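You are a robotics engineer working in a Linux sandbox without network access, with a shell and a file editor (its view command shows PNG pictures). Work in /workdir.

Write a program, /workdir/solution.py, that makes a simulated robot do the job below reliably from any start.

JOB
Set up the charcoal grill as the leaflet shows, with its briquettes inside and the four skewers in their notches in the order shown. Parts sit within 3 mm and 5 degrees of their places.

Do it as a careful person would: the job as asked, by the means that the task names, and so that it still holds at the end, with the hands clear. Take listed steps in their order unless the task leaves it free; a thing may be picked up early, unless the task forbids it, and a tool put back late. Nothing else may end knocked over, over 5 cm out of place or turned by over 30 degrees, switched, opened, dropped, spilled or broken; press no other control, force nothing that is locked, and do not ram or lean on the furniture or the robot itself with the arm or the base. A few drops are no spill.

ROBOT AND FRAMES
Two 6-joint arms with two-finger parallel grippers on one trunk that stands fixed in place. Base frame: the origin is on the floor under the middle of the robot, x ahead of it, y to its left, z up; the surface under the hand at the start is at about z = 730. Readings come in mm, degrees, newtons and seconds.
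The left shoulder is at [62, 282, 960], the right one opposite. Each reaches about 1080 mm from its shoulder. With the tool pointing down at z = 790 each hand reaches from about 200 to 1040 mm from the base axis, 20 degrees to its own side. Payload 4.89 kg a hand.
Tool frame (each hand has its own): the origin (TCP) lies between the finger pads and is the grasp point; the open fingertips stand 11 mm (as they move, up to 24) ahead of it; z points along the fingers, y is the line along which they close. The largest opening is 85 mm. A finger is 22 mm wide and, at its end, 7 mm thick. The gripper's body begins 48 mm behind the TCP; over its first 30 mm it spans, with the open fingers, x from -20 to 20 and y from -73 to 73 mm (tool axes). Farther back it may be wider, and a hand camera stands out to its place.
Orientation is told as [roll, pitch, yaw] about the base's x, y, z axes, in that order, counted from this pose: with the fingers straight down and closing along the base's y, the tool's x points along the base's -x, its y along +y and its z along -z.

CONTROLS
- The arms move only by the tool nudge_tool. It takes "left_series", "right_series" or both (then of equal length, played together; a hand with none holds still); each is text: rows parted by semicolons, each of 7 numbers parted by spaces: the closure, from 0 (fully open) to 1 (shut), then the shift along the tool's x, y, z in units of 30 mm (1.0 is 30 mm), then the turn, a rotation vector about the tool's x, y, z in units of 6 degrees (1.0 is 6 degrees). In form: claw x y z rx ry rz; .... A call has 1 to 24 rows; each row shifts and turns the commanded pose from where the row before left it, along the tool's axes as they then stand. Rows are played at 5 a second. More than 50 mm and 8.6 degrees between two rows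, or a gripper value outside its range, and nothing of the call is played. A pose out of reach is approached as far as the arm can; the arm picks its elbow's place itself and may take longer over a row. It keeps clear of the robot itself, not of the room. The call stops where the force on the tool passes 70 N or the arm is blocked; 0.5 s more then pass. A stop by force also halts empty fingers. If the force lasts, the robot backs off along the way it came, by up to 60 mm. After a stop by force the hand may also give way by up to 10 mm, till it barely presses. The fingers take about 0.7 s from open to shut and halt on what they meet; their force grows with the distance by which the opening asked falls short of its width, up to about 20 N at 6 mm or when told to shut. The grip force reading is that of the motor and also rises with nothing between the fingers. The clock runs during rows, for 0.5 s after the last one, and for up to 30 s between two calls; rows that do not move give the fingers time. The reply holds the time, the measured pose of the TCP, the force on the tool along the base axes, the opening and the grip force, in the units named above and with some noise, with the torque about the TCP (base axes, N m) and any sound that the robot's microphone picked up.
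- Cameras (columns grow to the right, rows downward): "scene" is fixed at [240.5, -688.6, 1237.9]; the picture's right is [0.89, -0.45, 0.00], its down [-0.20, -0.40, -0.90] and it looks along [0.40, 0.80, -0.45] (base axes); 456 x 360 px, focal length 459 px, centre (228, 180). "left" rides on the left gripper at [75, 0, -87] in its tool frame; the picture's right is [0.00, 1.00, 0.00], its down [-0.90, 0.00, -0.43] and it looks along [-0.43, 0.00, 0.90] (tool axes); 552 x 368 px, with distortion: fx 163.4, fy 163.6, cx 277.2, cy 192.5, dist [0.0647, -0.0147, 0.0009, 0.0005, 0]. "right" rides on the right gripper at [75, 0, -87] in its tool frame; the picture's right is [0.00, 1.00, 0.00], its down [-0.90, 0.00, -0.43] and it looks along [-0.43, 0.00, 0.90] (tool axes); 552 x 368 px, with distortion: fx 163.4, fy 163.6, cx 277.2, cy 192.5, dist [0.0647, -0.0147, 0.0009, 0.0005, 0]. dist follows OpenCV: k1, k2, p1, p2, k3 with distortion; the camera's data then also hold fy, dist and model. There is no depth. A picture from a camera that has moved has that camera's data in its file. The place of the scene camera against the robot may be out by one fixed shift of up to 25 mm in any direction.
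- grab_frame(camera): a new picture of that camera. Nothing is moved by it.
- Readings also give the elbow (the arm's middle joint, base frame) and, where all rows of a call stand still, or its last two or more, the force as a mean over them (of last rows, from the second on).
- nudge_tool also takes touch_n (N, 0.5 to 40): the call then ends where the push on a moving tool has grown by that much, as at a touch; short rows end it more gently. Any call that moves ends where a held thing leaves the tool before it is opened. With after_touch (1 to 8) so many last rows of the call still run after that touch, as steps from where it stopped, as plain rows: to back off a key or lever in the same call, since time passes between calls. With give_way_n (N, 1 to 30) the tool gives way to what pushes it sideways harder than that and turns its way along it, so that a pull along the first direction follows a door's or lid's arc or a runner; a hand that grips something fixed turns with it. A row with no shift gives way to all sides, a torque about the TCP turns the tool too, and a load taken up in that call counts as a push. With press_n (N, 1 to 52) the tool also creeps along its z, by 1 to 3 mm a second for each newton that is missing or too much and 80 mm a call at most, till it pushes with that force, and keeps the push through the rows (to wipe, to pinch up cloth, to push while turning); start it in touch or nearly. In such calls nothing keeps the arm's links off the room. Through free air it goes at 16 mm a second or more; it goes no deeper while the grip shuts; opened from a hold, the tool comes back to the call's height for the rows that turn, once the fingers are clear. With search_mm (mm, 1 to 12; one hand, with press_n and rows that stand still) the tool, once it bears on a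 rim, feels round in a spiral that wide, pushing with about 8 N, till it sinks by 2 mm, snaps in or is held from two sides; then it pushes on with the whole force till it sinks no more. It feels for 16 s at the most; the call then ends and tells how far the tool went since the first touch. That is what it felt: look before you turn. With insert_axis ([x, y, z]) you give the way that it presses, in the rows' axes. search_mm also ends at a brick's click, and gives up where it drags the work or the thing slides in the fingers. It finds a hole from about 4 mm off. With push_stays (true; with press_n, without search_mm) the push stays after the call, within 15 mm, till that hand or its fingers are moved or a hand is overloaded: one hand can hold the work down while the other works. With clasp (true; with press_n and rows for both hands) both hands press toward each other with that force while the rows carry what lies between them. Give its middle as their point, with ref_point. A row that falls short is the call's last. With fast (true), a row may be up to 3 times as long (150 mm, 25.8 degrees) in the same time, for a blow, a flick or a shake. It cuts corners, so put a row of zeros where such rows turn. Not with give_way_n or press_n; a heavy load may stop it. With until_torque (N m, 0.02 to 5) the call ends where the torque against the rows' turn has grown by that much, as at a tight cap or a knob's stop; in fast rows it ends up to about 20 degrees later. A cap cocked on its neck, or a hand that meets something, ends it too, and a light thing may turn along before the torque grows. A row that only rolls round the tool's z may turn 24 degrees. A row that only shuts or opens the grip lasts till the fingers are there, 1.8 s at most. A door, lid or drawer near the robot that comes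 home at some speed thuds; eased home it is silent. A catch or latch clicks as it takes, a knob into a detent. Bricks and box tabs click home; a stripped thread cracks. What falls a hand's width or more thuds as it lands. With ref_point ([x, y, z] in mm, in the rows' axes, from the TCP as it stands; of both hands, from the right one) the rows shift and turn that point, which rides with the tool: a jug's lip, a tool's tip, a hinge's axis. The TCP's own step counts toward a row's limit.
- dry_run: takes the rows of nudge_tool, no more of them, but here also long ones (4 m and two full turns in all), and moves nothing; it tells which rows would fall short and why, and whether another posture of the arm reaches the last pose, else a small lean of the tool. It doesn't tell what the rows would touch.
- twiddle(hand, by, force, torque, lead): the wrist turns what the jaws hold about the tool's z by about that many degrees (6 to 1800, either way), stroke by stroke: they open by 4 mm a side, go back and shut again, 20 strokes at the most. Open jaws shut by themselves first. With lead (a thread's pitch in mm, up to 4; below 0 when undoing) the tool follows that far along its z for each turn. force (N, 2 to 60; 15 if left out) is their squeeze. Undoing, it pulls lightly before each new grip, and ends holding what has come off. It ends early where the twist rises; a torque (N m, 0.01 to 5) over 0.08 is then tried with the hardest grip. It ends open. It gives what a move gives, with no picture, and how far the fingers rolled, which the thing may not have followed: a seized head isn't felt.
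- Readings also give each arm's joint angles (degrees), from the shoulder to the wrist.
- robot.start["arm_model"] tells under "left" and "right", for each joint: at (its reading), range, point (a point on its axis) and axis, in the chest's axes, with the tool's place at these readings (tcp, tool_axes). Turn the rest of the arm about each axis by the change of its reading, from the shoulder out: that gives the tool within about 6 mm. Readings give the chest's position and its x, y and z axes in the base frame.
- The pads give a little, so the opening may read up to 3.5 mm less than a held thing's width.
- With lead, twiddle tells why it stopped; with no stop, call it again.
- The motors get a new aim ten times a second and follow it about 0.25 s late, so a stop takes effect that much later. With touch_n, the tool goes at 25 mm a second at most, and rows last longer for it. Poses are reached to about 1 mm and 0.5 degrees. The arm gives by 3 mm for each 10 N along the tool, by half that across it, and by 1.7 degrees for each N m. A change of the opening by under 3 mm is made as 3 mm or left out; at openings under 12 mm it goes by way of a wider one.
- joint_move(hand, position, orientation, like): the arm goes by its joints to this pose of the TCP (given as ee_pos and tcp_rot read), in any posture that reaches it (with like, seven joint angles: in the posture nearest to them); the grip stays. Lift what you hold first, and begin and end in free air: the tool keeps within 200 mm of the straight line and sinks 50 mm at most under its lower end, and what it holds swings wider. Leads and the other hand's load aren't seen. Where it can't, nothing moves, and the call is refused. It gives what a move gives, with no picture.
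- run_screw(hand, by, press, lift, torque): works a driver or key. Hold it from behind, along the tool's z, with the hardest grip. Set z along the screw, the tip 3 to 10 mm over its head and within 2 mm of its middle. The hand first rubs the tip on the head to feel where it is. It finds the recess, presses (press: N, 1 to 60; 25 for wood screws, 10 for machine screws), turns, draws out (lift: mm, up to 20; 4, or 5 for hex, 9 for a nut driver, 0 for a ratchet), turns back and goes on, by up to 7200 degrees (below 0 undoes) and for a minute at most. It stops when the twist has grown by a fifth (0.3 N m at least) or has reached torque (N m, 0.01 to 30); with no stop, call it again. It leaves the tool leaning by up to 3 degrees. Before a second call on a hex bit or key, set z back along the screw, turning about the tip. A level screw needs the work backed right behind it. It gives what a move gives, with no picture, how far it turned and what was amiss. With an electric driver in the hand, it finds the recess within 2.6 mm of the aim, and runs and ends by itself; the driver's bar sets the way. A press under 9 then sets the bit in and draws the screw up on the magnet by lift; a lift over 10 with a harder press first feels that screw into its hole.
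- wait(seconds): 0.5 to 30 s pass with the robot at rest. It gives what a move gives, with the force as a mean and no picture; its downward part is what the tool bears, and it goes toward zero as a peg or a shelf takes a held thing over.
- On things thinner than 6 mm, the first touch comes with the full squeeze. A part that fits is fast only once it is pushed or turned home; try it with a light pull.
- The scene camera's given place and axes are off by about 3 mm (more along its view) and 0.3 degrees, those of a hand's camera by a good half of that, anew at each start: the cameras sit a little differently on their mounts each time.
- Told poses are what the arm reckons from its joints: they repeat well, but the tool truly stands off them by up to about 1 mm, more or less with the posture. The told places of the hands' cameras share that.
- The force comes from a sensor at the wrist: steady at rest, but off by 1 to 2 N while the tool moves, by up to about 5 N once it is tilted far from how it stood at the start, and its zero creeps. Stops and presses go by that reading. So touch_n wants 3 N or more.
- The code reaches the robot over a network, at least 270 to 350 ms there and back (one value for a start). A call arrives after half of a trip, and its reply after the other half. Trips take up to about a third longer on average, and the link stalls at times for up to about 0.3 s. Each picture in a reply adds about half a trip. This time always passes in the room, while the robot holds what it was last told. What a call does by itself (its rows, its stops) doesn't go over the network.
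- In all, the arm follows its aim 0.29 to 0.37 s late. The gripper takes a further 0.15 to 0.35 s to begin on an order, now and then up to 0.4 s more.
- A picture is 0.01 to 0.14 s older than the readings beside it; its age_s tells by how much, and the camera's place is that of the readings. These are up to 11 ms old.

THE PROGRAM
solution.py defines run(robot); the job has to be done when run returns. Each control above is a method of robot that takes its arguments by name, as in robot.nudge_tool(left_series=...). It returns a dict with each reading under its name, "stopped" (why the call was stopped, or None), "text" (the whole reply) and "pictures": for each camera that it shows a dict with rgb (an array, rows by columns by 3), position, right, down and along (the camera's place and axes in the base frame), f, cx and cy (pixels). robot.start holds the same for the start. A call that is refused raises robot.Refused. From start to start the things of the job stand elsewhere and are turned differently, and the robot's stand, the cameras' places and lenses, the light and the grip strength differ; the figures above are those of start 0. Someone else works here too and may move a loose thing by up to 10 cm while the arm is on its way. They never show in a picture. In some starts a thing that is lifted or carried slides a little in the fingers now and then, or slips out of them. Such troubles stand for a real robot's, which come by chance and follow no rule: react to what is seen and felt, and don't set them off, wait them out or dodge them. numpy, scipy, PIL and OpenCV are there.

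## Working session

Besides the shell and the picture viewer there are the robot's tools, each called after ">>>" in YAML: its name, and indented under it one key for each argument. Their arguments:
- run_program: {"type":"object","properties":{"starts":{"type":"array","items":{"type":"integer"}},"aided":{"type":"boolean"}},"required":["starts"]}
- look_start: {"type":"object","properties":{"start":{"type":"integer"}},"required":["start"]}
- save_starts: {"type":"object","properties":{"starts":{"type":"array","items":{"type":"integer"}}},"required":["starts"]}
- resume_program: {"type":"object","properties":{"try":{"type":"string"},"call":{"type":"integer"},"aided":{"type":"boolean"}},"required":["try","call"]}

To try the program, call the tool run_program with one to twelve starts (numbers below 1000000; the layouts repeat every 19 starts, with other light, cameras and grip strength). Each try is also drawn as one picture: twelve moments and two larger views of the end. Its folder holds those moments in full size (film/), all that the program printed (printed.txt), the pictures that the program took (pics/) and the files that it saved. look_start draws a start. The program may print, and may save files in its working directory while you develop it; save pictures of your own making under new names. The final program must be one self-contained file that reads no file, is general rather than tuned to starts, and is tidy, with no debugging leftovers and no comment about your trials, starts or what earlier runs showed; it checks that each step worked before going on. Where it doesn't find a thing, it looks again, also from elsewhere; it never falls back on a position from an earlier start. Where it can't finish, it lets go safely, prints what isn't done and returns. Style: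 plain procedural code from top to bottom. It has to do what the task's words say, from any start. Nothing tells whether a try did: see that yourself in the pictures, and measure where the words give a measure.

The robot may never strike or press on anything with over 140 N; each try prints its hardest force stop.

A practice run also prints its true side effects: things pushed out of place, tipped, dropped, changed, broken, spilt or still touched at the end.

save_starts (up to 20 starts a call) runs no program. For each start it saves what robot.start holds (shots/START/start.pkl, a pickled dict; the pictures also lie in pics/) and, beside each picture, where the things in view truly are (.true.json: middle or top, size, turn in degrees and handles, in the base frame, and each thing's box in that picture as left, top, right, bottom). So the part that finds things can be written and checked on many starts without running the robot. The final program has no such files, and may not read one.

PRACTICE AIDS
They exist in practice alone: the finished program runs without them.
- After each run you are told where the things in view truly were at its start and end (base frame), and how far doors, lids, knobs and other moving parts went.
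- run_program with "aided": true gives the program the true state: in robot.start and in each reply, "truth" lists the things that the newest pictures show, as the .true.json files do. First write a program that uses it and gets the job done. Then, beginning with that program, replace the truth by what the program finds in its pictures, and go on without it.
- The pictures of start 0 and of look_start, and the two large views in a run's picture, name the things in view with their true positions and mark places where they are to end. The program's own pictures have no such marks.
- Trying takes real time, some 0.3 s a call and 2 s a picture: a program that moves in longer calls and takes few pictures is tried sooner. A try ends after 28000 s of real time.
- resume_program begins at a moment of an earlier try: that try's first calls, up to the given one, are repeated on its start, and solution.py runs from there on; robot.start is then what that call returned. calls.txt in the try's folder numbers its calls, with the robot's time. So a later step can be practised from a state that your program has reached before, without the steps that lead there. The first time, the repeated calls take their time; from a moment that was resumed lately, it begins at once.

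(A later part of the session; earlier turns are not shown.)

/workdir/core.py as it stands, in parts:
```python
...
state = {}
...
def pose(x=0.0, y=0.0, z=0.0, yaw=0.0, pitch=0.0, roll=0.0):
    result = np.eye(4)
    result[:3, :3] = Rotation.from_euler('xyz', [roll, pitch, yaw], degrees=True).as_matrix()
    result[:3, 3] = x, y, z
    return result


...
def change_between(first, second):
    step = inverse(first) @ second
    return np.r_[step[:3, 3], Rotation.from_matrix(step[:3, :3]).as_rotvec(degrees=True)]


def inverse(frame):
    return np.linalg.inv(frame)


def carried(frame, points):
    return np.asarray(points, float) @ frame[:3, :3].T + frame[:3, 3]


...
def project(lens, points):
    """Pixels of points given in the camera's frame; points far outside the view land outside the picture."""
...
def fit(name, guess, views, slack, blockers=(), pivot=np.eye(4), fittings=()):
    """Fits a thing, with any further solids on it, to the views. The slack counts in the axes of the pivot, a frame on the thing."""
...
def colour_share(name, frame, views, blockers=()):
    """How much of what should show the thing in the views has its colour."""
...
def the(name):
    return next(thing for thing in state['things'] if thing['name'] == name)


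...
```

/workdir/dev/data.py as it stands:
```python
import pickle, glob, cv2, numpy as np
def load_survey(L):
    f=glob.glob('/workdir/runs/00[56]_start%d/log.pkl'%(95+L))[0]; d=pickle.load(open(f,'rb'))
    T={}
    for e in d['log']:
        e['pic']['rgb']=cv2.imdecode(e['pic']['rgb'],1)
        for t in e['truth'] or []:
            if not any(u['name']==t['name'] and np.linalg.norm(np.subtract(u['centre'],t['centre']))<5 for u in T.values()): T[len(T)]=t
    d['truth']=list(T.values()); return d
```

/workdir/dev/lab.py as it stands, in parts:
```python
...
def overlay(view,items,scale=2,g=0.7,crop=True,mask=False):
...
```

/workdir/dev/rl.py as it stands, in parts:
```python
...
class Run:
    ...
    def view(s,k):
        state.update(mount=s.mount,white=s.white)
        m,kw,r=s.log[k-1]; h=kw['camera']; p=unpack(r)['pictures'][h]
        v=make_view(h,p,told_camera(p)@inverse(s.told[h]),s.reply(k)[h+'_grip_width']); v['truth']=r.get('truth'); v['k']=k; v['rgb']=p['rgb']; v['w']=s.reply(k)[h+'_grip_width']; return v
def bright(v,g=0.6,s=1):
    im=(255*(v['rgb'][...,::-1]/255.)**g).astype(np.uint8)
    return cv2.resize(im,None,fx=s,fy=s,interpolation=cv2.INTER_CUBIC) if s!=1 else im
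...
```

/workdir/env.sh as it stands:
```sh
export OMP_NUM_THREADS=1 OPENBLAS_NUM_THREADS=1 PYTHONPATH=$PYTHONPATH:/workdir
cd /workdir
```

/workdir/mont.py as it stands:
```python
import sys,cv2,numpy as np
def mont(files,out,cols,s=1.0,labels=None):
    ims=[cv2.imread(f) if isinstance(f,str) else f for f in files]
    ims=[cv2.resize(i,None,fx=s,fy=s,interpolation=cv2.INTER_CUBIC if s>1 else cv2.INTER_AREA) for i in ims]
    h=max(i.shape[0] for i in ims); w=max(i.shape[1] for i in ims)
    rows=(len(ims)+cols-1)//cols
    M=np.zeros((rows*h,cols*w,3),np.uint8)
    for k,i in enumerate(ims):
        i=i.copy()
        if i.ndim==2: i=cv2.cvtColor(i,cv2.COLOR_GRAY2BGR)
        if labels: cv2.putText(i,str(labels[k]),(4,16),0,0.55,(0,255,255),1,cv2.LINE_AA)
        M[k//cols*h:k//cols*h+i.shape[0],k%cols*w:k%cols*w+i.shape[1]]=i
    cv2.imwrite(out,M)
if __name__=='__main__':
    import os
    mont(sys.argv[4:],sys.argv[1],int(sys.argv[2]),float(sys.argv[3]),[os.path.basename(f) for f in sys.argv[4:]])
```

```bash
cd /workdir && cat src/i_act.py dev/harness.py dev/inj.py
```

```text
# ---------------------------------------------------------------- taking and placing

HARD_TO_SEE = ('briquette', 'short wall', 'long wall')
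NUDGES = [(0, 0), (0, 0), (1.3, 0), (-1.3, 0), (0, 1.3), (0, -1.3)]


def withdraw(hand, load=()):
    start = state['aim'][hand]
    move(hand, drawn_back(start, 28), 9, still=0)
    above = travel_pose(state['aim'][hand], width(hand), load)
    if above[2, 3] > state['aim'][hand][2, 3]:
        move(hand, above, 25)


def close_on(plan):
    """Shuts the fingers on the thing; True if they hold it. Pepper pods may turn upright between them."""
    set_opening(plan['hand'], plan['squeeze'])
    if plan['thing']['name'] == 'pepper' and not holding(plan):
        plan.update(across=12.5, squeeze=0, release=24)
        set_opening(plan['hand'], 0)
    return holding(plan)


def pick_up(plan):
    """Takes the thing and lifts it. False if it wasn't where the plan had it, or didn't come."""
    hand, thing, planned = plan['hand'], plan['thing'], plan['thing']['pose']
    take_turn(hand)
    state['opening'][hand] = plan['opening']
    travel(hand, travel_pose(drawn_back(planned @ plan['take'], 30), plan['opening']))
    above = max(top_of(thing) + 22 - (planned @ plan['pinch'])[2, 3], 25)
    for stage in range(2):
        if not sight(thing, look(hand)):
            take_stock(hand, thing)
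            return False
        if np.abs(change_between(planned, thing['pose'])).max() > 6:
            return False
        hold = thing['pose'] @ plan['take']
        move(hand, drawn_back(hold, above), 25, still=2 - stage)
    if play(hand, [drawn_back(hold, height) for height in np.linspace(above, 0, int(above / 4) + 2)[1:]], touch_n=6) or not close_on(plan):
        set_opening(hand, plan['opening'])
        withdraw(hand)
        take_stock(hand, thing)
        return False
    plan['held'] = plan['taken'] = inverse(plan['hold'])
    plan['origin'], state['held'] = thing['pose'], plan
    withdraw(hand, plan['load'])
    return True


def sight_in_hand(plan, view):
    """Measures how the thing sits in the fingers. True if that is as it was taken."""
    name, own, down = plan['thing']['name'], [dict(view, camera=view['mount'])], -view['where'][2, :3]
    near, near_edges = fit(name, plan['taken'], own, (0.5, 0.2, 0.4, 0.2, 0.3, 0.2), pivot=plan['pinch'])
    far, far_edges = max((fit(name, pose(*sunk * down) @ plan['taken'], own, (5, 0.3, 4, 0.3, 4, 0.3), pivot=plan['pinch'])
                          for sunk in (0, 7, 15, 23)), key=lambda result: result[1])
    slid = far_edges > max(near_edges + 0.15, 0.5)
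    plan['held'] = far if slid and name not in HARD_TO_SEE else near
    plan['thing']['pose'] = view['where'] @ plan['held']
    return not slid


def way_in(name):
    """The legs by which a part goes in, each as (x, y, z, pitch, roll) against its place and whether it stops at a touch.

    A wall dips one end between its guides first, and the pan one corner; that is slid home before the part is levelled.
    """
    entry = PLACES[name][1]
    if name == 'pan':
        return [([(-2.5, -2.5, 14, 1.5, -3), (-2.5, -2.5, 5.6, 1.5, -3)], True), ([(1.4, 1.4, 5.6, 1.5, -3)], False),
                ([(1.2, 1.2, 2.2, 0, 0), (0.4, 0.4, 1.8, 0, 0)], False), ([(0.4, 0.4, -3, 0, 0)], True)]
    steps = [(0, 0, entry + 5, 0, 0), (0, 0, max(entry - 6, 3.5), 0, 0)]
    if 'wall' in name:
        dip = np.degrees(4 / KINDS[name]['corners'][:, 0].max())
        steps = [(-2.2, 0, entry + 9, dip, 0), (-2.2, 0, entry - 0.5, dip, 0), (0.8, 0, entry - 0.5, dip, 0),
                 (0.8, 0, entry - 5, 0, 0), (0, 0, entry - 12, 0, 0)]
    return [(steps + [(0, 0, 3, 0, 0), (0, 0, -3, 0, 0)], True)]


def let_go(plan):
    hand = plan['hand']
    settle(plan['thing'], read_pose(hand) @ plan['held'], anew=True)
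    state['held'] = None
    set_opening(hand, plan['release'])
    withdraw(hand)


def set_down(plan, where):
    """Lowers the held thing until it stands at a pose outside the grill, and lets go."""
    hand, goal = plan['hand'], where @ inverse(plan['held'])
    travel(hand, travel_pose(goal, plan['across'], plan['load']), plan['load'])
    move(hand, raised(goal, -4), 5, still=0, touch_n=6)
    let_go(plan)
    settle(plan['thing'], where, anew=True)


def put_aside(plan):
    """Puts the held thing back, or on the bare table if it had fallen."""
    for rest in way_stations(plan['thing']['name']) if plan['thing']['fallen'] else []:
        aside = plan_transfer([plan], free_spots(plan['thing'], rest))
        if aside:
            return set_down(plan, aside['target'])
    return set_down(plan, plan['origin'])


def insert(plan):
    """Brings the held thing to its place in the base. Tells whether it is 'in', 'blocked', or the base is 'gone'."""
    hand, thing, base = plan['hand'], plan['thing'], the('base')
    legs, entry = way_in(thing['name']), PLACES[thing['name']][1]
    first = legs[0][0][0]

    def goal(x, y, z, pitch, roll):
        nudge = pose(*NUDGES[thing['misses'] % len(NUDGES)])
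        return base['pose'] @ plan['place'] @ nudge @ pose(x, y, z, 0, pitch, roll) @ inverse(plan['held'])

    travel(hand, travel_pose(goal(*first), plan['across'], plan['load']), plan['load'])
    for attempt in range(2):
        for stage in range(2):
            view = look(hand)
            sight_in_hand(plan, view)
            if not sight_base([view]) and stage:
                return 'gone'
            start = goal(*first)
            move(hand, raised(start, max(state['aim'][hand][2, 3] - start[2, 3], 0)), still=1)
            if state['aim'][hand][2, 3] > start[2, 3] + 6 and move(hand, start, 6.5, touch_n=6):
                return 'blocked'
        last = np.array(first)
        for steps, gently in legs:
            frames = []
            for step in np.array(steps):
                pace = 4.5 if step[2] >= 3 and last[2] < entry - 5.5 else 1.5
                frames += [goal(*row) for row in np.linspace(last, step, int(np.linalg.norm(step - last) / pace) + 2)[1:]]
                last = step
            if play(hand, frames, still=0, **{'touch_n': 5 + 2 * min(thing['misses'], 3)} if gently else {}):
                break
        if read_pose(hand)[2, 3] - goal(0, 0, 0, 0, 0)[2, 3] < 2.8:
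            let_go(plan)
            return 'in'
        thing['misses'] += 1
        move(hand, raised(state['aim'][hand], start[2, 3] + 4 - state['aim'][hand][2, 3]), 8)
    return 'blocked'


def confirm(plan):
    """Notes the thing as fitted if it shows in its place, and takes stock if not."""
    thing, view = plan['thing'], look(plan['hand'])
    sight_base([view], (3, 3, 0.7, 0.3, 0.3, 2))
    seat = the('base')['pose'] @ plan['place']
    frame, edges, _ = judge(thing['name'], seat, [view], others_than(thing), (4, 4, 2, 2, 2, 4))
    if edges > 0.4 and np.abs(change_between(seat, frame)).max() < 4.8:
        thing.update(place=plan['place'], pose=seat)
    else:
        take_stock(plan['hand'], thing)


def carry_out(plan):
    hand, thing = plan['hand'], plan['thing']
    if not pick_up(plan):
        return
    steady = sight_in_hand(plan, look(hand)) or thing['name'] not in HARD_TO_SEE or thing['tries'] > 5
    if plan['place'] is None:
        set_down(plan, plan['target'])
        return
    outcome = insert(plan) if steady else 'slid'
    if outcome == 'in':
        confirm(plan)
        return
    put_aside(plan)
    if outcome == 'gone' or outcome == 'blocked' and thing['misses'] != 2:
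        take_stock(hand, the('base'))


STEPS = ['pan', 'grate', 'briquette', 'short wall', 'long wall', 'rail', *SKEWERS]


def steps_left():
    return [name for name in STEPS if any(thing['name'] == name and thing['place'] is None for thing in state['things'])]


def assemble():
    while steps_left():
        plan = next_move(steps_left()[0])
        thing = plan['thing']
        thing['tries'] += 1
        if thing['tries'] > 14:
            raise Trouble('the %s would not go in' % thing['name'])
        try:
            carry_out(plan)
        except Slipped:
            let_go(plan)
            thing.update(fallen=True, pose=raised(thing['pose'], TABLE - thing['pose'][2, 3]))
            take_stock(plan['hand'], thing)


def run(robot):
    state.update(robot=robot, reply=robot.start, things=[], white={}, parked=None, held=None,
                 opening={hand: FULL_OPENING for hand in SIDE}, mount={hand: CAMERA_MOUNT for hand in SIDE})
    state['aim'] = {hand: read_pose(hand) for hand in SIDE}
    state['told mount'] = {hand: inverse(read_pose(hand)) @ told_camera(robot.start['pictures'][hand]) for hand in SIDE}
    try:
        measure_table()
        find_everything()
        base = the('base')
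        if base['pose'][1, 0] < 0:
            base['pose'] = base['pose'] @ pose(yaw=180)
        assemble()
        take_turn(state['parked'])
    except Trouble as trouble:
        print('Not done:', trouble)

# ======== development harness
import pickle as _pk, traceback as _tb, time as _tm, re as _re
np.set_printoptions(precision=1, suppress=True, linewidth=200)
_LOG, _TXT = [], []
_NAMES = {'grill base':'base','ash pan':'pan','fire grate':'grate','charcoal briquette':'briquette','long clay wall':'long wall','short clay wall':'short wall','notched rail':'rail','tomato skewer':'tomato','shallot skewer':'shallot','garlic skewer':'garlic','pepper skewer':'pepper'}
def _say(*a): _TXT.append('[%d %.0fs] ' % (len(_LOG), state.get('reply', {}).get('time_s', 0)) + _re.sub(r'\[ +', '[', _re.sub(r'(?<=\S) +', ' ', ' '.join(str(x) for x in a))))
def _p(f): return np.r_[f[:3, 3], Rotation.from_matrix(f[:3, :3]).as_euler('xyz', degrees=True)]
def _true(name, frame):
    T = [t for t in (state.get('_truth') or []) if _NAMES.get(t['name']) == name]
    if not T: return ''
    c = KINDS[name]['corners']; c = carried(frame, (c.min(0) + c.max(0)) / 2); t = min(T, key=lambda t: np.linalg.norm(t['centre'] - c))
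    return 'ERR %s %.1f tilt %s/%.1f' % ((c - t['centre']) @ frame[:3, :3], (yaw_of(frame) - t['yaw'] - 90 * (name in SKEWERS) + 90) % 180 - 90, t['tilt'], np.degrees(np.arccos(min(1, abs(frame[2, 2])))))
class _Recorder:
    def __init__(self, robot): self.r = robot; self.start = robot.start; self.Refused = robot.Refused
    def __getattr__(self, method):
        def call(**kw):
            r = getattr(self.r, method)(**kw); _LOG.append((method, kw, _pack(r)))
            if method == 'grab_frame': state['_truth'] = r.get('truth')
            else:
                h = 'left' if 'left_series' in kw else 'right'; o = {k: v for k, v in kw.items() if 'series' not in k}
                extra = [l for l in r['text'].split('\n') if not _re.match('time_s|left|right|chest|stopped', l)]
                if r['stopped'] or extra:
                    _say('   call', h, o, r[h + '_ee_pos'], 'F', r[h + '_force'], 'w', r[h + '_grip_width'], _re.sub(r'stopped in row (\d+).*as much as was asked.*', r'TOUCH \1', r['stopped'] or ''), extra or '')
            return r
        return call
def _pack(r):
    r = dict(r); r['pictures'] = {k: dict(p, rgb=cv2.imencode('.png', p['rgb'])[1]) for k, p in (r.get('pictures') or {}).items()}; return r
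def _wrap(name, before=None, after=None):
    f = globals().get(name)
    if f is None: return
    def g(*a, **k):
        if before: before(*a, **k)
        r = f(*a, **k)
        if after: after(r, *a, **k)
        return r
    globals()[name] = g
_HELD, _STATES, _DROP = [], [], {}
def _held(r, plan, v):
    t = plan['thing']
    _say('  HELD', t['name'], r, 'd', change_between(plan['taken'], plan['held']), 'w', width(v['hand']), 'F', state['reply'][v['hand'] + '_grasp_force'], 'nominal', _true(t['name'], v['where'] @ plan['taken']))
    _HELD.append(dict(k=len(_LOG), name=t['name'], taken=plan['taken'], pinch=plan['pinch'], held=plan['held']))
def _snap(tag, **k):
    _STATES.append(dict(k, tag=tag, k=len(_LOG), state=_pk.dumps({a: b for a, b in state.items() if a not in ('robot', 'reply', '_truth')})))
def _idx(t): return [t is e for e in state['things']].index(True)
def _hooks():
    _wrap('measure_table', None, lambda r: _say('table', np.array(state['table']), *[change_between(CAMERA_MOUNT, m) for m in state['mount'].values()]))
    _wrap('find', None, lambda r, n, *a, **k: _say('find', n, None if r is None else _p(r)))
    _wrap('take_stock', lambda h, t, *a, **k: (_say('!! TAKE STOCK', t['name'], _p(t['pose'])), _snap('stock', index=_idx(t), hand=h)),
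          lambda r, h, t, *a, **k: (_say('!! STOCK ->', t['name'], _p(t['pose']), _true(t['name'], t['pose'])), _snap('stocked', index=_idx(t))))
    _wrap('next_move', lambda n: _snap('move', name=n), lambda r, n: _say('==== plan', n, _p(r['thing']['pose']), r['hand'], 'across', r['across'], 'tilts %.0f %.0f' % (tilt_of(r['thing']['pose'] @ r['take']), tilt_of(r['target'] @ r['hold'])), 'to', _p(r['target']) if r['place'] is None else _p(r['place'])[[0, 1, 5]], 'RELAY' if r['place'] is None else '', '%.1f' % r['cost']))
    _wrap('judge', None, lambda r, n, g, V, *a, **k: state['table'] and len(_STATES) and _say('  judge%d' % len(V), n, 'd', change_between(g, r[0]), '%.2f %.2f' % r[1:3], _true(n, r[0]), _p(r[0]) if len(V) > 1 else ''))
    _wrap('fit', None, lambda r, n, g, V, *a, **k: (V[0]['camera'] is V[0]['mount'] or 'fittings' in k) and _say('    fit', n, 'd', change_between(g, r[0]), '%.2f' % r[1], _true(n, (np.eye(4) if 'fittings' in k else V[0]['where']) @ r[0])))
    _wrap('sight_in_hand', None, _held)
    _wrap('look', lambda h: state.update(_aim=state['aim'][h]), lambda r, h: _say(' look', h, _p(r['where']), 'vs aim', change_between(state['_aim'], r['where'])))
    _wrap('play', None, lambda r, *a, **k: r == 'fell short' and _say('!! FELL SHORT'))
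    for n in ('pick_up', 'insert', 'set_down'): _wrap(n, None, lambda r, *a, n=n: _say(' %s ->' % n, r))
    _wrap('let_go', lambda plan: _say(' let go at', _p(inverse(the('base')['pose']) @ read_pose(plan['hand']) @ plan['held']), 'F', state['reply'][plan['hand'] + '_force']))
def _inject(groups, chance):
    """Opens the fingers at a random row of a carry, to imitate a slip."""
    rng = np.random.default_rng(int(sum(abs(v) for h in SIDE for v in state['reply'][h + '_ee_pos']) * 10)); names = groups[rng.integers(len(groups))]
    _say('INJECT on', names); robot = state['robot']; nudge = robot.nudge_tool
    def arm(plan):
        t = plan['thing']; _DROP.clear()
        if t['name'] in names and not t.get('dropped') and rng.random() < chance.get(t['name'], 0.7): t['dropped'] = True; _DROP.update(call=rng.choice([0, 1, 1, 2, 2, 2, 3, 3]))
    _wrap('carry_out', arm)
    def nudge_tool(**kw):
        key = [k for k in kw if 'series' in k][0]; rows = [r.split() for r in kw[key].split(';')]
        moving = [i for i, r in enumerate(rows) if max(abs(float(v)) for v in r[1:]) > 0.1]
        if not (_DROP and state['held'] and len(moving) > 2): return nudge(**kw)
        _DROP['call'] -= 1
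        if _DROP['call'] >= 0: return nudge(**kw)
        at = rng.choice(moving); rows = (rows + [['0'] * 7] * 3)[:min(at + 3, 24)]; h = key.split('_')[0]
        for r in rows[max(at - 1, 0):]: r[0] = '%.3f' % max(0, 1 - (width(h) + 12) / 85)
        _DROP.clear(); r = nudge(**dict(kw, **{key: '; '.join(' '.join(r) for r in rows)})); _say('!! DROPPED', state['held']['thing']['name'], 'row', at, r[h + '_ee_pos'])
        return dict(r, stopped='the held thing left the tool')
    robot.nudge_tool = nudge_tool
def _keep_going():
    inner = assemble
    def outer():
        if _INJECT: _inject(*_INJECT)
        for _ in range(6):
            try: return inner()
            except Trouble as e:
                _say('!! TROUBLE', e); print('TROUBLE', e)
                if not _INJECT or state['held']: raise
                loose = [t for t in state['things'] if t['name'] == steps_left()[0] and t['place'] is None]; t = max(loose, key=lambda t: t['fallen'] + t['tries'])
                t['place'] = inverse(the('base')['pose']) @ t['pose']
    globals()['assemble'] = outer
_core_run, _INJECT, _RESUME = run, None, None
def _resume(robot):
    state.update(_pk.loads(_RESUME['state']), robot=robot, reply=robot.start if 'left_ee_pos' in robot.start else _RESUME['reply'])
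    try:
        if _RESUME['tag'] == 'stock': take_stock(_RESUME['hand'], state['things'][_RESUME['index']])
        assemble()
    except Trouble as e: print('Not done', e)
def run(robot):
    _hooks(); _keep_going(); t = _tm.time()
    try: (_resume if _RESUME else _core_run)(_Recorder(robot))
    except Exception: _say(_tb.format_exc()); print(_tb.format_exc()[-600:])
    _say('real time %.0f cpu %.0f' % (_tm.time() - t, _tm.process_time()))
    _pk.dump(dict(start=_pack(robot.start), log=_LOG, held=_HELD, states=_STATES), open('log.pkl', 'wb')); open('log.txt', 'w').write('\n'.join(_TXT) + '\n')

_INJECT = ([('pan', 'grate', 'briquette'), ('short wall', 'long wall'), ('short wall', 'long wall'), ('rail', *SKEWERS)], {'briquette': 0.5, 'pan': 1, 'grate': 1, 'rail': 1})
```

```bash
cd /workdir && . ./env.sh && cat dev/stock.py dev/rl.py dev/sub.py; ls; ls runs 2>/dev/null | tail -30; grep -h -A12 "==== plan pepper" */018_start31[01]/log.txt 2>/dev/null | cut -c1-200 | head -50
```

```text
from dev.rl import *
def cases(run):
    r=Run(run); S=r.d['states']
    for i,s in enumerate(S):
        if s['tag']=='stock':
            e=next((x for x in S[i+1:] if x['tag']=='stocked'),None)
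            if e: yield r,s,e
def load(r,s,e):
    V=[r.view(k) for k in r.looks if s['k']<k<=e['k']]
    state.update(pickle.loads(s['state'])); return state['things'][s['index']],V,pickle.loads(e['state'])['things']
def find_case(run,k):
    return next(c for c in cases(run) if c[2]['k']==k)
def show(V,name,f,scale=2,n=4):
    out=[]
    for v in V[:n]:
        im=overlay(v,[(name,f)],scale,crop=False); c=(project(v['lens'],carried(inverse(v['camera']),middle_of(name,f)))*scale).astype(int)
        im=cv2.copyMakeBorder(im,200,200,200,200,0); c=np.clip(c,0,[552*scale,368*scale]); out.append(im[c[1]+50:c[1]+350,c[0]:c[0]+400])
    return out
if __name__=='__main__':
    rows=[]
    for a in sys.argv[1:]:
        run,k=a.split(':'); r,s,e=find_case(run,int(k)); t,V,after=load(r,s,e); o=show(V,t['name'],after[s['index']]['pose']); o+=[o[0]*0]*(4-len(o)); rows.append(np.hstack(o))
    cv2.imwrite('tmp/m.png',np.vstack(rows))
"""Run-log access: views by call number (1-based as in log.txt), with truth."""
from dev.lab import *
import pickle
def unpack(r):
    r=dict(r); r['pictures']={k:dict(p,rgb=cv2.imdecode(p['rgb'],1)) for k,p in r['pictures'].items()}; return r
class Run:
    def __init__(s,name):
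        s.dir=glob.glob('/workdir/runs/%s'%name)[0]; d=pickle.load(open(s.dir+'/log.pkl','rb')); s.log=d['log']; s.start=unpack(d['start']); s.d=d
        state.update(reply=s.start,mount={h:CAMERA_MOUNT for h in SIDE},white={})
        s.told={h:inverse(read_pose(h))@told_camera(s.start['pictures'][h]) for h in SIDE}
        s.looks=[k+1 for k,e in enumerate(s.log) if e[0]=='grab_frame']
        s.mount=dict(state['mount']); s.white={}
        for h in SIDE:
            k=[k for k in s.looks if s.log[k-1][1]['camera']==h][0]
            state['reply']=s.start; V=[make_view(h,s.start['pictures'][h],read_pose(h),85),s.view(k)]
            s.mount[h],_=calibrate_camera(V); s.white[h]=np.mean([v['table'][1:] for v in V],0)
        state.update(mount=s.mount,white=s.white)
    def reply(s,k):
        while k>0 and s.log[k-1][0]=='grab_frame': k-=1
        return s.log[k-1][2] if k else s.start
    def view(s,k):
        state.update(mount=s.mount,white=s.white)
        m,kw,r=s.log[k-1]; h=kw['camera']; p=unpack(r)['pictures'][h]
        v=make_view(h,p,told_camera(p)@inverse(s.told[h]),s.reply(k)[h+'_grip_width']); v['truth']=r.get('truth'); v['k']=k; v['rgb']=p['rgb']; v['w']=s.reply(k)[h+'_grip_width']; return v
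def bright(v,g=0.6,s=1):
    im=(255*(v['rgb'][...,::-1]/255.)**g).astype(np.uint8)
    return cv2.resize(im,None,fx=s,fy=s,interpolation=cv2.INTER_CUBIC) if s!=1 else im
def tr(v,name,near=None):
    T=[tpose(t)[1] for t in v['truth'] if NAMES.get(t['name'])==name]
    return min(T,key=lambda p:np.linalg.norm(p[:3,3]-(v['where'] if near is None else near)[:3,3]))
def sub(f,*pairs):
    f='/workdir/'+f; s=open(f).read()
    for a,b in pairs:
        assert s.count(a)==1,(f,a,s.count(a)); s=s.replace(a,b)
    open(f,'w').write(s)
base11.pkl
base11b.pkl
build.sh
core.py
dev
env.sh
fit0.py
geo.py
grip.pkl
lib0.py
m_base.py
m_grip.py
mont.py
pics
runs
shots
solution.py
src
src_v8
src_v9
start0
t.py
t2.py
t3.py
t4.py
tmp
up.py
009_start211
010_start210
011_start210
012_start210
013_start210
014_start210
015_start202
015_start204
015_start206
015_start208
015_start209
015_start210
016_start206
016_start208
016_start210
017_start202
017_start206
017_start210
018_start300
018_start301
018_start302
018_start303
018_start304
018_start305
018_start306
018_start307
018_start308
018_start309
018_start310
018_start311
[454 1040s] ==== plan pepper [613.4 -115.1 757.9 -0. -0. 11.1] right across 32.5 tilts 0 0 to [-66. -0. -90.] 3.3
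[456 1045s]  look right [614.1 -114.7 884.1 -0. 0.1 11.3] vs aim [0.8 0.2 1.3 0. 0.2 0.3]
[456 1045s]   judge1 pepper d [4.1 -0.1 -0. -0. 0. 0.1] 0.80 0.62 
[458 1048s]  look right [617.3 -114.7 806.3 -0. 0.1 11.3] vs aim [-0.1 -0.2 0.3 -0. 0.1 0.2]
[458 1048s]   judge1 pepper d [-4.4 0.1 -0.5 -0. -0. 0.1] 0.71 0.62 
[461 1054s]    call right {} [613.0, -115.4, 773.2] F [-1.6, -0.2, -0.5] w 25.7 stopped in row 4 (right hand): the held thing left the tool; the commanded pose is now the measured one 
[464 1063s]  pick_up -> True
[465 1063s]  look right [613.2 -114.9 885.4 -0.4 -0.3 10.8] vs aim [0.3 0.3 0.2 0. 0. 0. ]
[465 1063s]     fit pepper d [-0.1 0.1 0. -0. -0. -0.1] 0.53 
[465 1063s]     fit pepper d [-0.6 0.2 1.4 -0. -1.8 -0.1] 0.55 
[465 1063s]     fit pepper d [-1.8 0.1 -3. 0. -1.7 -0. ] 0.51 
[465 1063s]     fit pepper d [-2.1 -0.5 0.7 0. -1. 0.4] 0.51 
[465 1063s]     fit pepper d [-3.6 -0.4 -0.6 0. -3.8 -0.1] 0.57 
--
[500 1084s] ==== plan pepper [611.7 -172.5 758.4 0. -0.1 -8.1] right across 32.5 tilts 0 0 to [-66. 0. -90.] 3.4
[502 1089s]  look right [612.3 -172.2 884. -0.1 -0.2 -7.9] vs aim [0.6 0.4 0.8 -0.1 -0.1 0.2]
[502 1089s]   judge1 pepper d [3.9 -0.1 -0. -0. 0. 0.1] 0.77 0.67 
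[504 1092s]  look right [615.2 -173. 806. -0.1 -0.2 -7.9] vs aim [-0.3 0.1 0. -0.1 -0.2 0.1]
[504 1092s]   judge1 pepper d [-0.7 0.1 -0.1 -0. -0.1 -0. ] 0.66 0.58 
[507 1097s]    call right {} [615.0, -173.0, 773.8] F [-0.3, 0.0, 1.0] w 27.2 stopped in row 3 (right hand): the held thing left the tool; the commanded pose is now the measured one 
[510 1105s]  pick_up -> True
[511 1105s]  look right [615.2 -173.3 885.8 0.2 0.2 -8.4] vs aim [0.3 -0.1 0.2 0. -0. 0. ]
[511 1105s]     fit pepper d [0.4 -0. 0.2 0. -0. -0.1] 0.61 
[511 1105s]     fit pepper d [-4. 0. 1.7 0. -1.8 -0.1] 0.64 
[511 1105s]     fit pepper d [2.5 0.1 1.3 -0. -0.7 -0.1] 0.63 
[511 1105s]     fit pepper d [2. 0.2 2.8 -0. 0.1 -0.1] 0.62 
[511 1105s]     fit pepper d [2.9 0.2 0.2 -0. 1.3 -0.1] 0.62 
--
[523 1127s] ==== plan pepper [596.3 -111. 763.2 -5.2 -6.4 -15.6] right across 32.5 tilts 8 0 to [-66. 0. -90.] 3.9
[525 1141s]  look right [596.1 -107. 886.6 -5.1 -6.1 -15.4] vs aim [0.6 -0.3 0.4 0.1 0.2 0.3]
[525 1141s]   judge1 pepper d [-4.7 -0.4 0.2 0. 0. 0.2] 0.78 0.55 
[527 1144s]  look right [591.2 -106.2 814.7 -5.4 -6.5 -15.4] vs aim [0.3 -0.4 -0. -0.2 -0.1 0.1]
[527 1144s]   judge1 pepper d [0.3 0.2 -0.1 -0.1 0. -0.3] 0.61 0.51 
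[533 1158s]  pick_up -> True
[534 1158s]  look right [590.8 -105.8 887.4 -5.4 -6.5 -15.9] vs aim [-0.6 -0.1 -0.6 -0.3 -0.1 -0.1]
[534 1158s]     fit pepper d [-0.1 0. 0. -0. -0.1 0.4] 0.46 
[534 1158s]     fit pepper d [-3.9 0.3 0.6 -0. -5.1 0.3] 0.50 
[534 1158s]     fit pepper d [5.5 -0.1 1.1 0. -0.6 0.2] 0.47 
[534 1158s]     fit pepper d [0.4 0.7 1.3 -0. -1.4 -0.1] 0.47 
[534 1158s]     fit pepper d [-4.3 0.5 0.7 -0. -2.9 0.3] 0.46 
[534 1158s]   HELD pepper True d [-0.1 0. 0. -0. -0.1 0.4] w 10.0 F 35.2 nominal 
```

```bash
cd /workdir && . ./env.sh && sed -n 1,200p dev/lab.py | head -60; grep -c "" runs/018_start31[01]/log.txt; grep -n "==== plan pepper" runs/018_start3*/log.txt | cut -c1-150
```

```text
import sys, glob, time, os
sys.path[:0]=['/workdir','/workdir/dev']
from data import *
from mont import mont
for f in sorted(glob.glob('/workdir/src/[a-y]_*.py')): exec(compile(open(f).read(),f,'exec'))
np.set_printoptions(precision=2,suppress=True,linewidth=160)
NAMES={'grill base':'base','ash pan':'pan','fire grate':'grate','charcoal briquette':'briquette','long clay wall':'long wall','short clay wall':'short wall','notched rail':'rail','tomato skewer':'tomato','shallot skewer':'shallot','garlic skewer':'garlic','pepper skewer':'pepper'}
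def tpose(t):
    n=NAMES.get(t['name'],t['name']); x,y,z=t['centre']
    if n in('tomato','shallot','garlic','pepper'): return n,pose(x,y,z,t['yaw']+90)
    return n,pose(x,y,t['foot_top_z'][0],t['yaw'])
def overlay(view,items,scale=2,g=0.7,crop=True,mask=False):
    im=cv2.resize((255*(np.clip(view['image'],0,255)[...,::-1]/255.)**g).astype(np.uint8),None,fx=scale,fy=scale,interpolation=cv2.INTER_CUBIC); Q=[]
    for k,(n,f) in enumerate(items):
        tc=inverse(view['camera'])@f; P,_,_=visible_edges(KINDS[n]['solids'] if isinstance(n,str) else n,inverse(tc)[:3,3],0.012/scale*2)
        q=np.round((project(view['lens'],carried(tc,P))+.5)*scale-.5).astype(int); ok=(q[:,0]>=0)&(q[:,0]<im.shape[1])&(q[:,1]>=0)&(q[:,1]<im.shape[0])
        im[q[ok,1],q[ok,0]]=[(0,255,0),(255,0,255),(0,255,255),(255,255,0)][k%4]; Q.append(q[ok])
    if mask:
        m=cv2.resize(view['free'],im.shape[1::-1])>0.5; im[m^cv2.erode(m.astype(np.uint8),np.ones((3,3))).astype(bool)]=(0,0,255)
    if crop and Q and len(np.vstack(Q)):
        Q=np.vstack(Q); lo=np.maximum(Q.min(0)-20,0); hi=Q.max(0)+20; im=im[lo[1]:hi[1],lo[0]:hi[0]]
    return im
def survey_views(L,calib=True):
    d=load_survey(L); state.update(mount={h:CAMERA_MOUNT for h in SIDE},white={}); info={}
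    mk=lambda e:dict(make_view(e['hand'],e['pic'],e['H'],85),tag=e['tag'])
    for h in SIDE:
        V=[mk(e) for e in d['log'] if e['hand']==h]
        state['white'][h]=np.median([v['table'][1:] for v in V],0)
        if calib: state['mount'][h],info[h]=calibrate_camera(V[1:])
    d['views']=[mk(e) for e in d['log']]; d['info']=info; return d
runs/018_start310/log.txt:729
runs/018_start311/log.txt:842
runs/018_start301/log.txt:726:[496 1084s] ==== plan pepper [623.2 -168. 758.1 -0. -0.1 17.2] right across 32.5 tilts 0 0 to [-66. 0. -90.] 3.3
runs/018_start302/log.txt:783:[522 1153s] ==== plan pepper [673.7 -131.9 758.4 0. -0.1 -1.6] right across 32.5 tilts 0 0 to [-66. 0. -90.] 3.4
runs/018_start305/log.txt:844:[638 1470s] ==== plan pepper [478.9 -169.8 758.9 0. -0.1 14.7] right across 32.5 tilts 0 0 to [-66. 0. -90.] 2.2
runs/018_start306/log.txt:641:[421 924s] ==== plan pepper [513.4 -96.4 758.1 -0. -0.1 25.7] right across 32.5 tilts 0 0 to [-66. 0. -90.] 3.2
runs/018_start308/log.txt:851:[540 1220s] ==== plan pepper [554.1 -95. 759.4 0. 0.1 1.3] right across 32.5 tilts 0 0 to [-66. 0. -90.] 3.6
runs/018_start310/log.txt:693:[454 1040s] ==== plan pepper [613.4 -115.1 757.9 -0. -0. 11.1] right across 32.5 tilts 0 0 to [-66. -0. -90.] 3.3
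runs/018_start311/log.txt:760:[500 1084s] ==== plan pepper [611.7 -172.5 758.4 0. -0.1 -8.1] right across 32.5 tilts 0 0 to [-66. 0. -90.] 3.4
runs/018_start311/log.txt:791:[523 1127s] ==== plan pepper [596.3 -111. 763.2 -5.2 -6.4 -15.6] right across 32.5 tilts 8 0 to [-66. 0. -90.] 3.9
```

```bash
cd /workdir && . ./env.sh && cat > tmp/a.py <<'E'
from dev.rl import *
rows=[]
for run,k0 in (('018_start310',454),('018_start311',500),('018_start301',496),('018_start305',638)):
    r=Run(run); ks=[k for k in r.looks if k>k0][:3]
    rows.append(np.hstack([cv2.resize(bright(r.view(k))[110:300,170:390],None,fx=2,fy=2,interpolation=cv2.INTER_CUBIC) for k in ks]))
cv2.imwrite('tmp/m.png',np.vstack(rows))
E
python tmp/a.py; grep -A8 "==== plan pepper" runs/018_start30[12568]/log.txt | grep -E "judge|call" | cut -c1-160
```

```text
runs/018_start301/log.txt-[498 1089s]   judge1 pepper d [-1.1 -0.2 -0. -0. -0. -0.3] 0.77 0.70 
runs/018_start301/log.txt-[500 1091s]   judge1 pepper d [1.3 0.4 -0.2 0. 0. -0.1] 0.65 0.62 
runs/018_start302/log.txt-[524 1157s]   judge1 pepper d [3.6 -0. 0. -0. -0. -0.4] 0.77 0.61 
runs/018_start302/log.txt-[526 1160s]   judge1 pepper d [-3.6 0.4 0.3 0. -0. -0.1] 0.66 0.58 
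runs/018_start305/log.txt-[640 1474s]   judge1 pepper d [4.5 0. 0.1 -0. 0. -0.1] 0.77 0.59 
runs/018_start305/log.txt-[642 1477s]   judge1 pepper d [0.7 0.4 -0.5 -0. 0. -0.2] 0.67 0.57 
runs/018_start306/log.txt-[423 929s]   judge1 pepper d [3.6 0.2 0. -0. -0. -0.2] 0.76 0.71 
runs/018_start306/log.txt-[425 932s]   judge1 pepper d [-2.2 -0.2 0.2 0. -0.1 0.4] 0.67 0.62 
runs/018_start306/log.txt-[428 937s]    call right {} [514.0, -95.4, 774.2] F [0.0, -0.4, 0.0] w 25.1 stopped in row 4 (right hand): the held thing left the too
runs/018_start308/log.txt-[541 1220s]    call right {} [555.4, -95.1, 882.4] F [0.3, 0.5, -1.0] w 44.0 ['stops so far: 1, the hardest at 70 N']
runs/018_start308/log.txt-[542 1226s]   judge1 pepper d [0.3 -0.1 -0. -0. -0. 0. ] 0.75 0.68 
runs/018_start308/log.txt-[543 1226s]    call right {} [554.6, -94.4, 805.4] F [0.2, -0.3, -0.4] w 44.0 ['stops so far: 1, the hardest at 70 N']
runs/018_start308/log.txt-[544 1229s]   judge1 pepper d [0. 0.3 0.1 -0. -0. 0.1] 0.58 0.60 
runs/018_start308/log.txt-[545 1229s]    call right {} [554.6, -94.5, 805.5] F [0.3, 0.1, -0.5] w 44.0 ['stops so far: 1, the hardest at 70 N']
runs/018_start308/log.txt-[546 1231s]    call right {'touch_n': 6} [554.7, -95.3, 774.1] F [0.4, 0.0, -0.6] w 44.0 ['stops so far: 1, the hardest at 70 N']
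```

View /workdir/tmp/m.png

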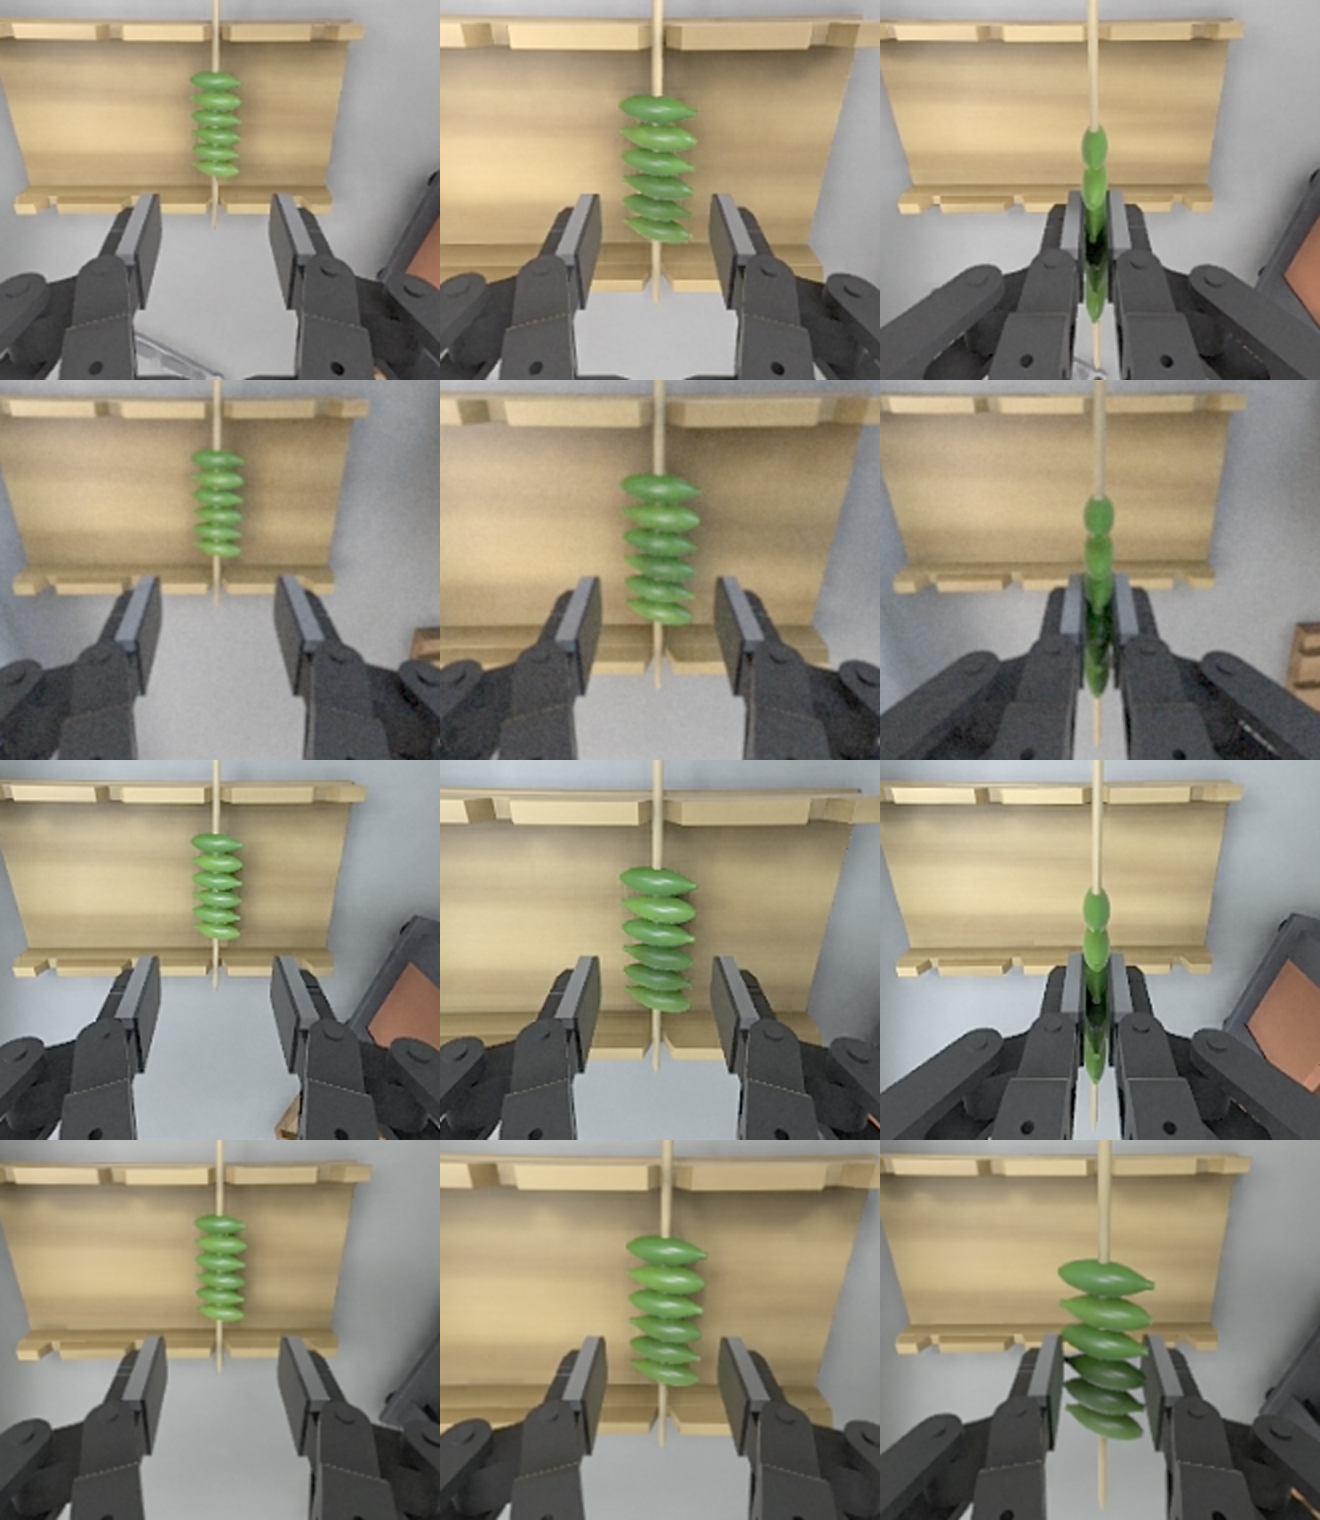

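```bash
cd /workdir && . ./env.sh && cat > tmp/a.py <<'E'
from dev.rl import *
rows=[]
for run,k0 in (('018_start310',454),('018_start305',638)):
    r=Run(run); ks=[k for k in r.looks if k>k0][:2]; V=[r.view(k) for k in ks]
    s=[s for s in r.d['states'] if s['k']==k0 and s['tag']=='move'][0]; state.update(pickle.loads(s['state'])); t=the('pepper'); row=[]
    for v in V:
        print(run,v['k'],[x['name'] for x in v['truth']])
        for dx in (0,4):
            f,e=fit('pepper',t['pose']@pose(dx),[v],(1,3,.7,.3,.3,2)); print(dx,change_between(t['pose'],f),'%.2f'%e,'%.2f'%colour_share('pepper',f,[v]))
            im=overlay(v,[('pepper',f)],4,crop=False); c=(project(v['lens'],carried(inverse(v['camera']),f[:3,3]))*4).astype(int); row.append(im[c[1]-330:c[1]+330,c[0]-130:c[0]+130])
        print([round(colour_share('pepper',t['pose']@pose(dx),[v]),2) for dx in range(-6,7)])
    rows.append(np.hstack(row))
cv2.imwrite('tmp/m.png',np.vstack(rows))
E
python tmp/a.py
```

```text
018_start310 456 ['grill base', 'ash pan', 'fire grate', 'charcoal briquette', 'charcoal briquette', 'charcoal briquette', 'charcoal briquette', 'charcoal briquette', 'long clay wall', 'short clay wall', 'long clay wall', 'short clay wall', 'notched rail', 'notched rail', 'tomato skewer', 'shallot skewer']
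0 [-0.71 -0.02 -0.17  0.02 -0.   -0.03] 0.79 0.67
4 [ 4.13 -0.06 -0.06 -0.    0.01  0.2 ] 0.78 0.59
[np.float64(0.56), np.float64(0.58), np.float64(0.6), np.float64(0.63), np.float64(0.65), np.float64(0.67), np.float64(0.68), np.float64(0.66), np.float64(0.65), np.float64(0.63), np.float64(0.59), np.float64(0.59), np.float64(0.57)]
018_start310 458 ['grill base', 'ash pan', 'fire grate', 'charcoal briquette', 'charcoal briquette', 'charcoal briquette', 'charcoal briquette', 'charcoal briquette', 'long clay wall', 'short clay wall', 'long clay wall', 'short clay wall', 'notched rail', 'notched rail', 'tomato skewer', 'shallot skewer']
0 [-0.25 -0.08 -0.43 -0.04 -0.04  0.18] 0.74 0.60
4 [ 4.13 -0.04 -0.16  0.01  0.01  0.18] 0.67 0.56
[np.float64(0.51), np.float64(0.52), np.float64(0.54), np.float64(0.57), np.float64(0.58), np.float64(0.59), np.float64(0.6), np.float64(0.6), np.float64(0.59), np.float64(0.58), np.float64(0.56), np.float64(0.55), np.float64(0.54)]
018_start305 640 ['grill base', 'ash pan', 'fire grate', 'charcoal briquette', 'charcoal briquette', 'charcoal briquette', 'charcoal briquette', 'charcoal briquette', 'long clay wall', 'short clay wall', 'long clay wall', 'short clay wall', 'notched rail', 'notched rail', 'tomato skewer', 'shallot skewer']
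0 [-0.76 -0.15 -0.25  0.    0.01 -0.02] 0.75 0.62
4 [ 4.31 -0.12 -0.01  0.    0.01 -0.02] 0.78 0.57
[np.float64(0.52), np.float64(0.54), np.float64(0.55), np.float64(0.57), np.float64(0.59), np.float64(0.62), np.float64(0.63), np.float64(0.63), np.float64(0.62), np.float64(0.6), np.float64(0.58), np.float64(0.55), np.float64(0.56)]
018_start305 642 ['grill base', 'ash pan', 'fire grate', 'charcoal briquette', 'charcoal briquette', 'charcoal briquette', 'charcoal briquette', 'charcoal briquette', 'long clay wall', 'short clay wall', 'long clay wall', 'short clay wall', 'notched rail', 'notched rail', 'tomato skewer', 'shallot skewer']
0 [ 1.34  0.31 -0.01 -0.    0.05 -0.44] 0.63 0.59
4 [ 4.32  0.15 -0.31 -0.02  0.05 -0.54] 0.65 0.56
[np.float64(0.49), np.float64(0.5), np.float64(0.51), np.float64(0.53), np.float64(0.55), np.float64(0.56), np.float64(0.57), np.float64(0.57), np.float64(0.57), np.float64(0.56), np.float64(0.55), np.float64(0.53), np.float64(0.52)]
```

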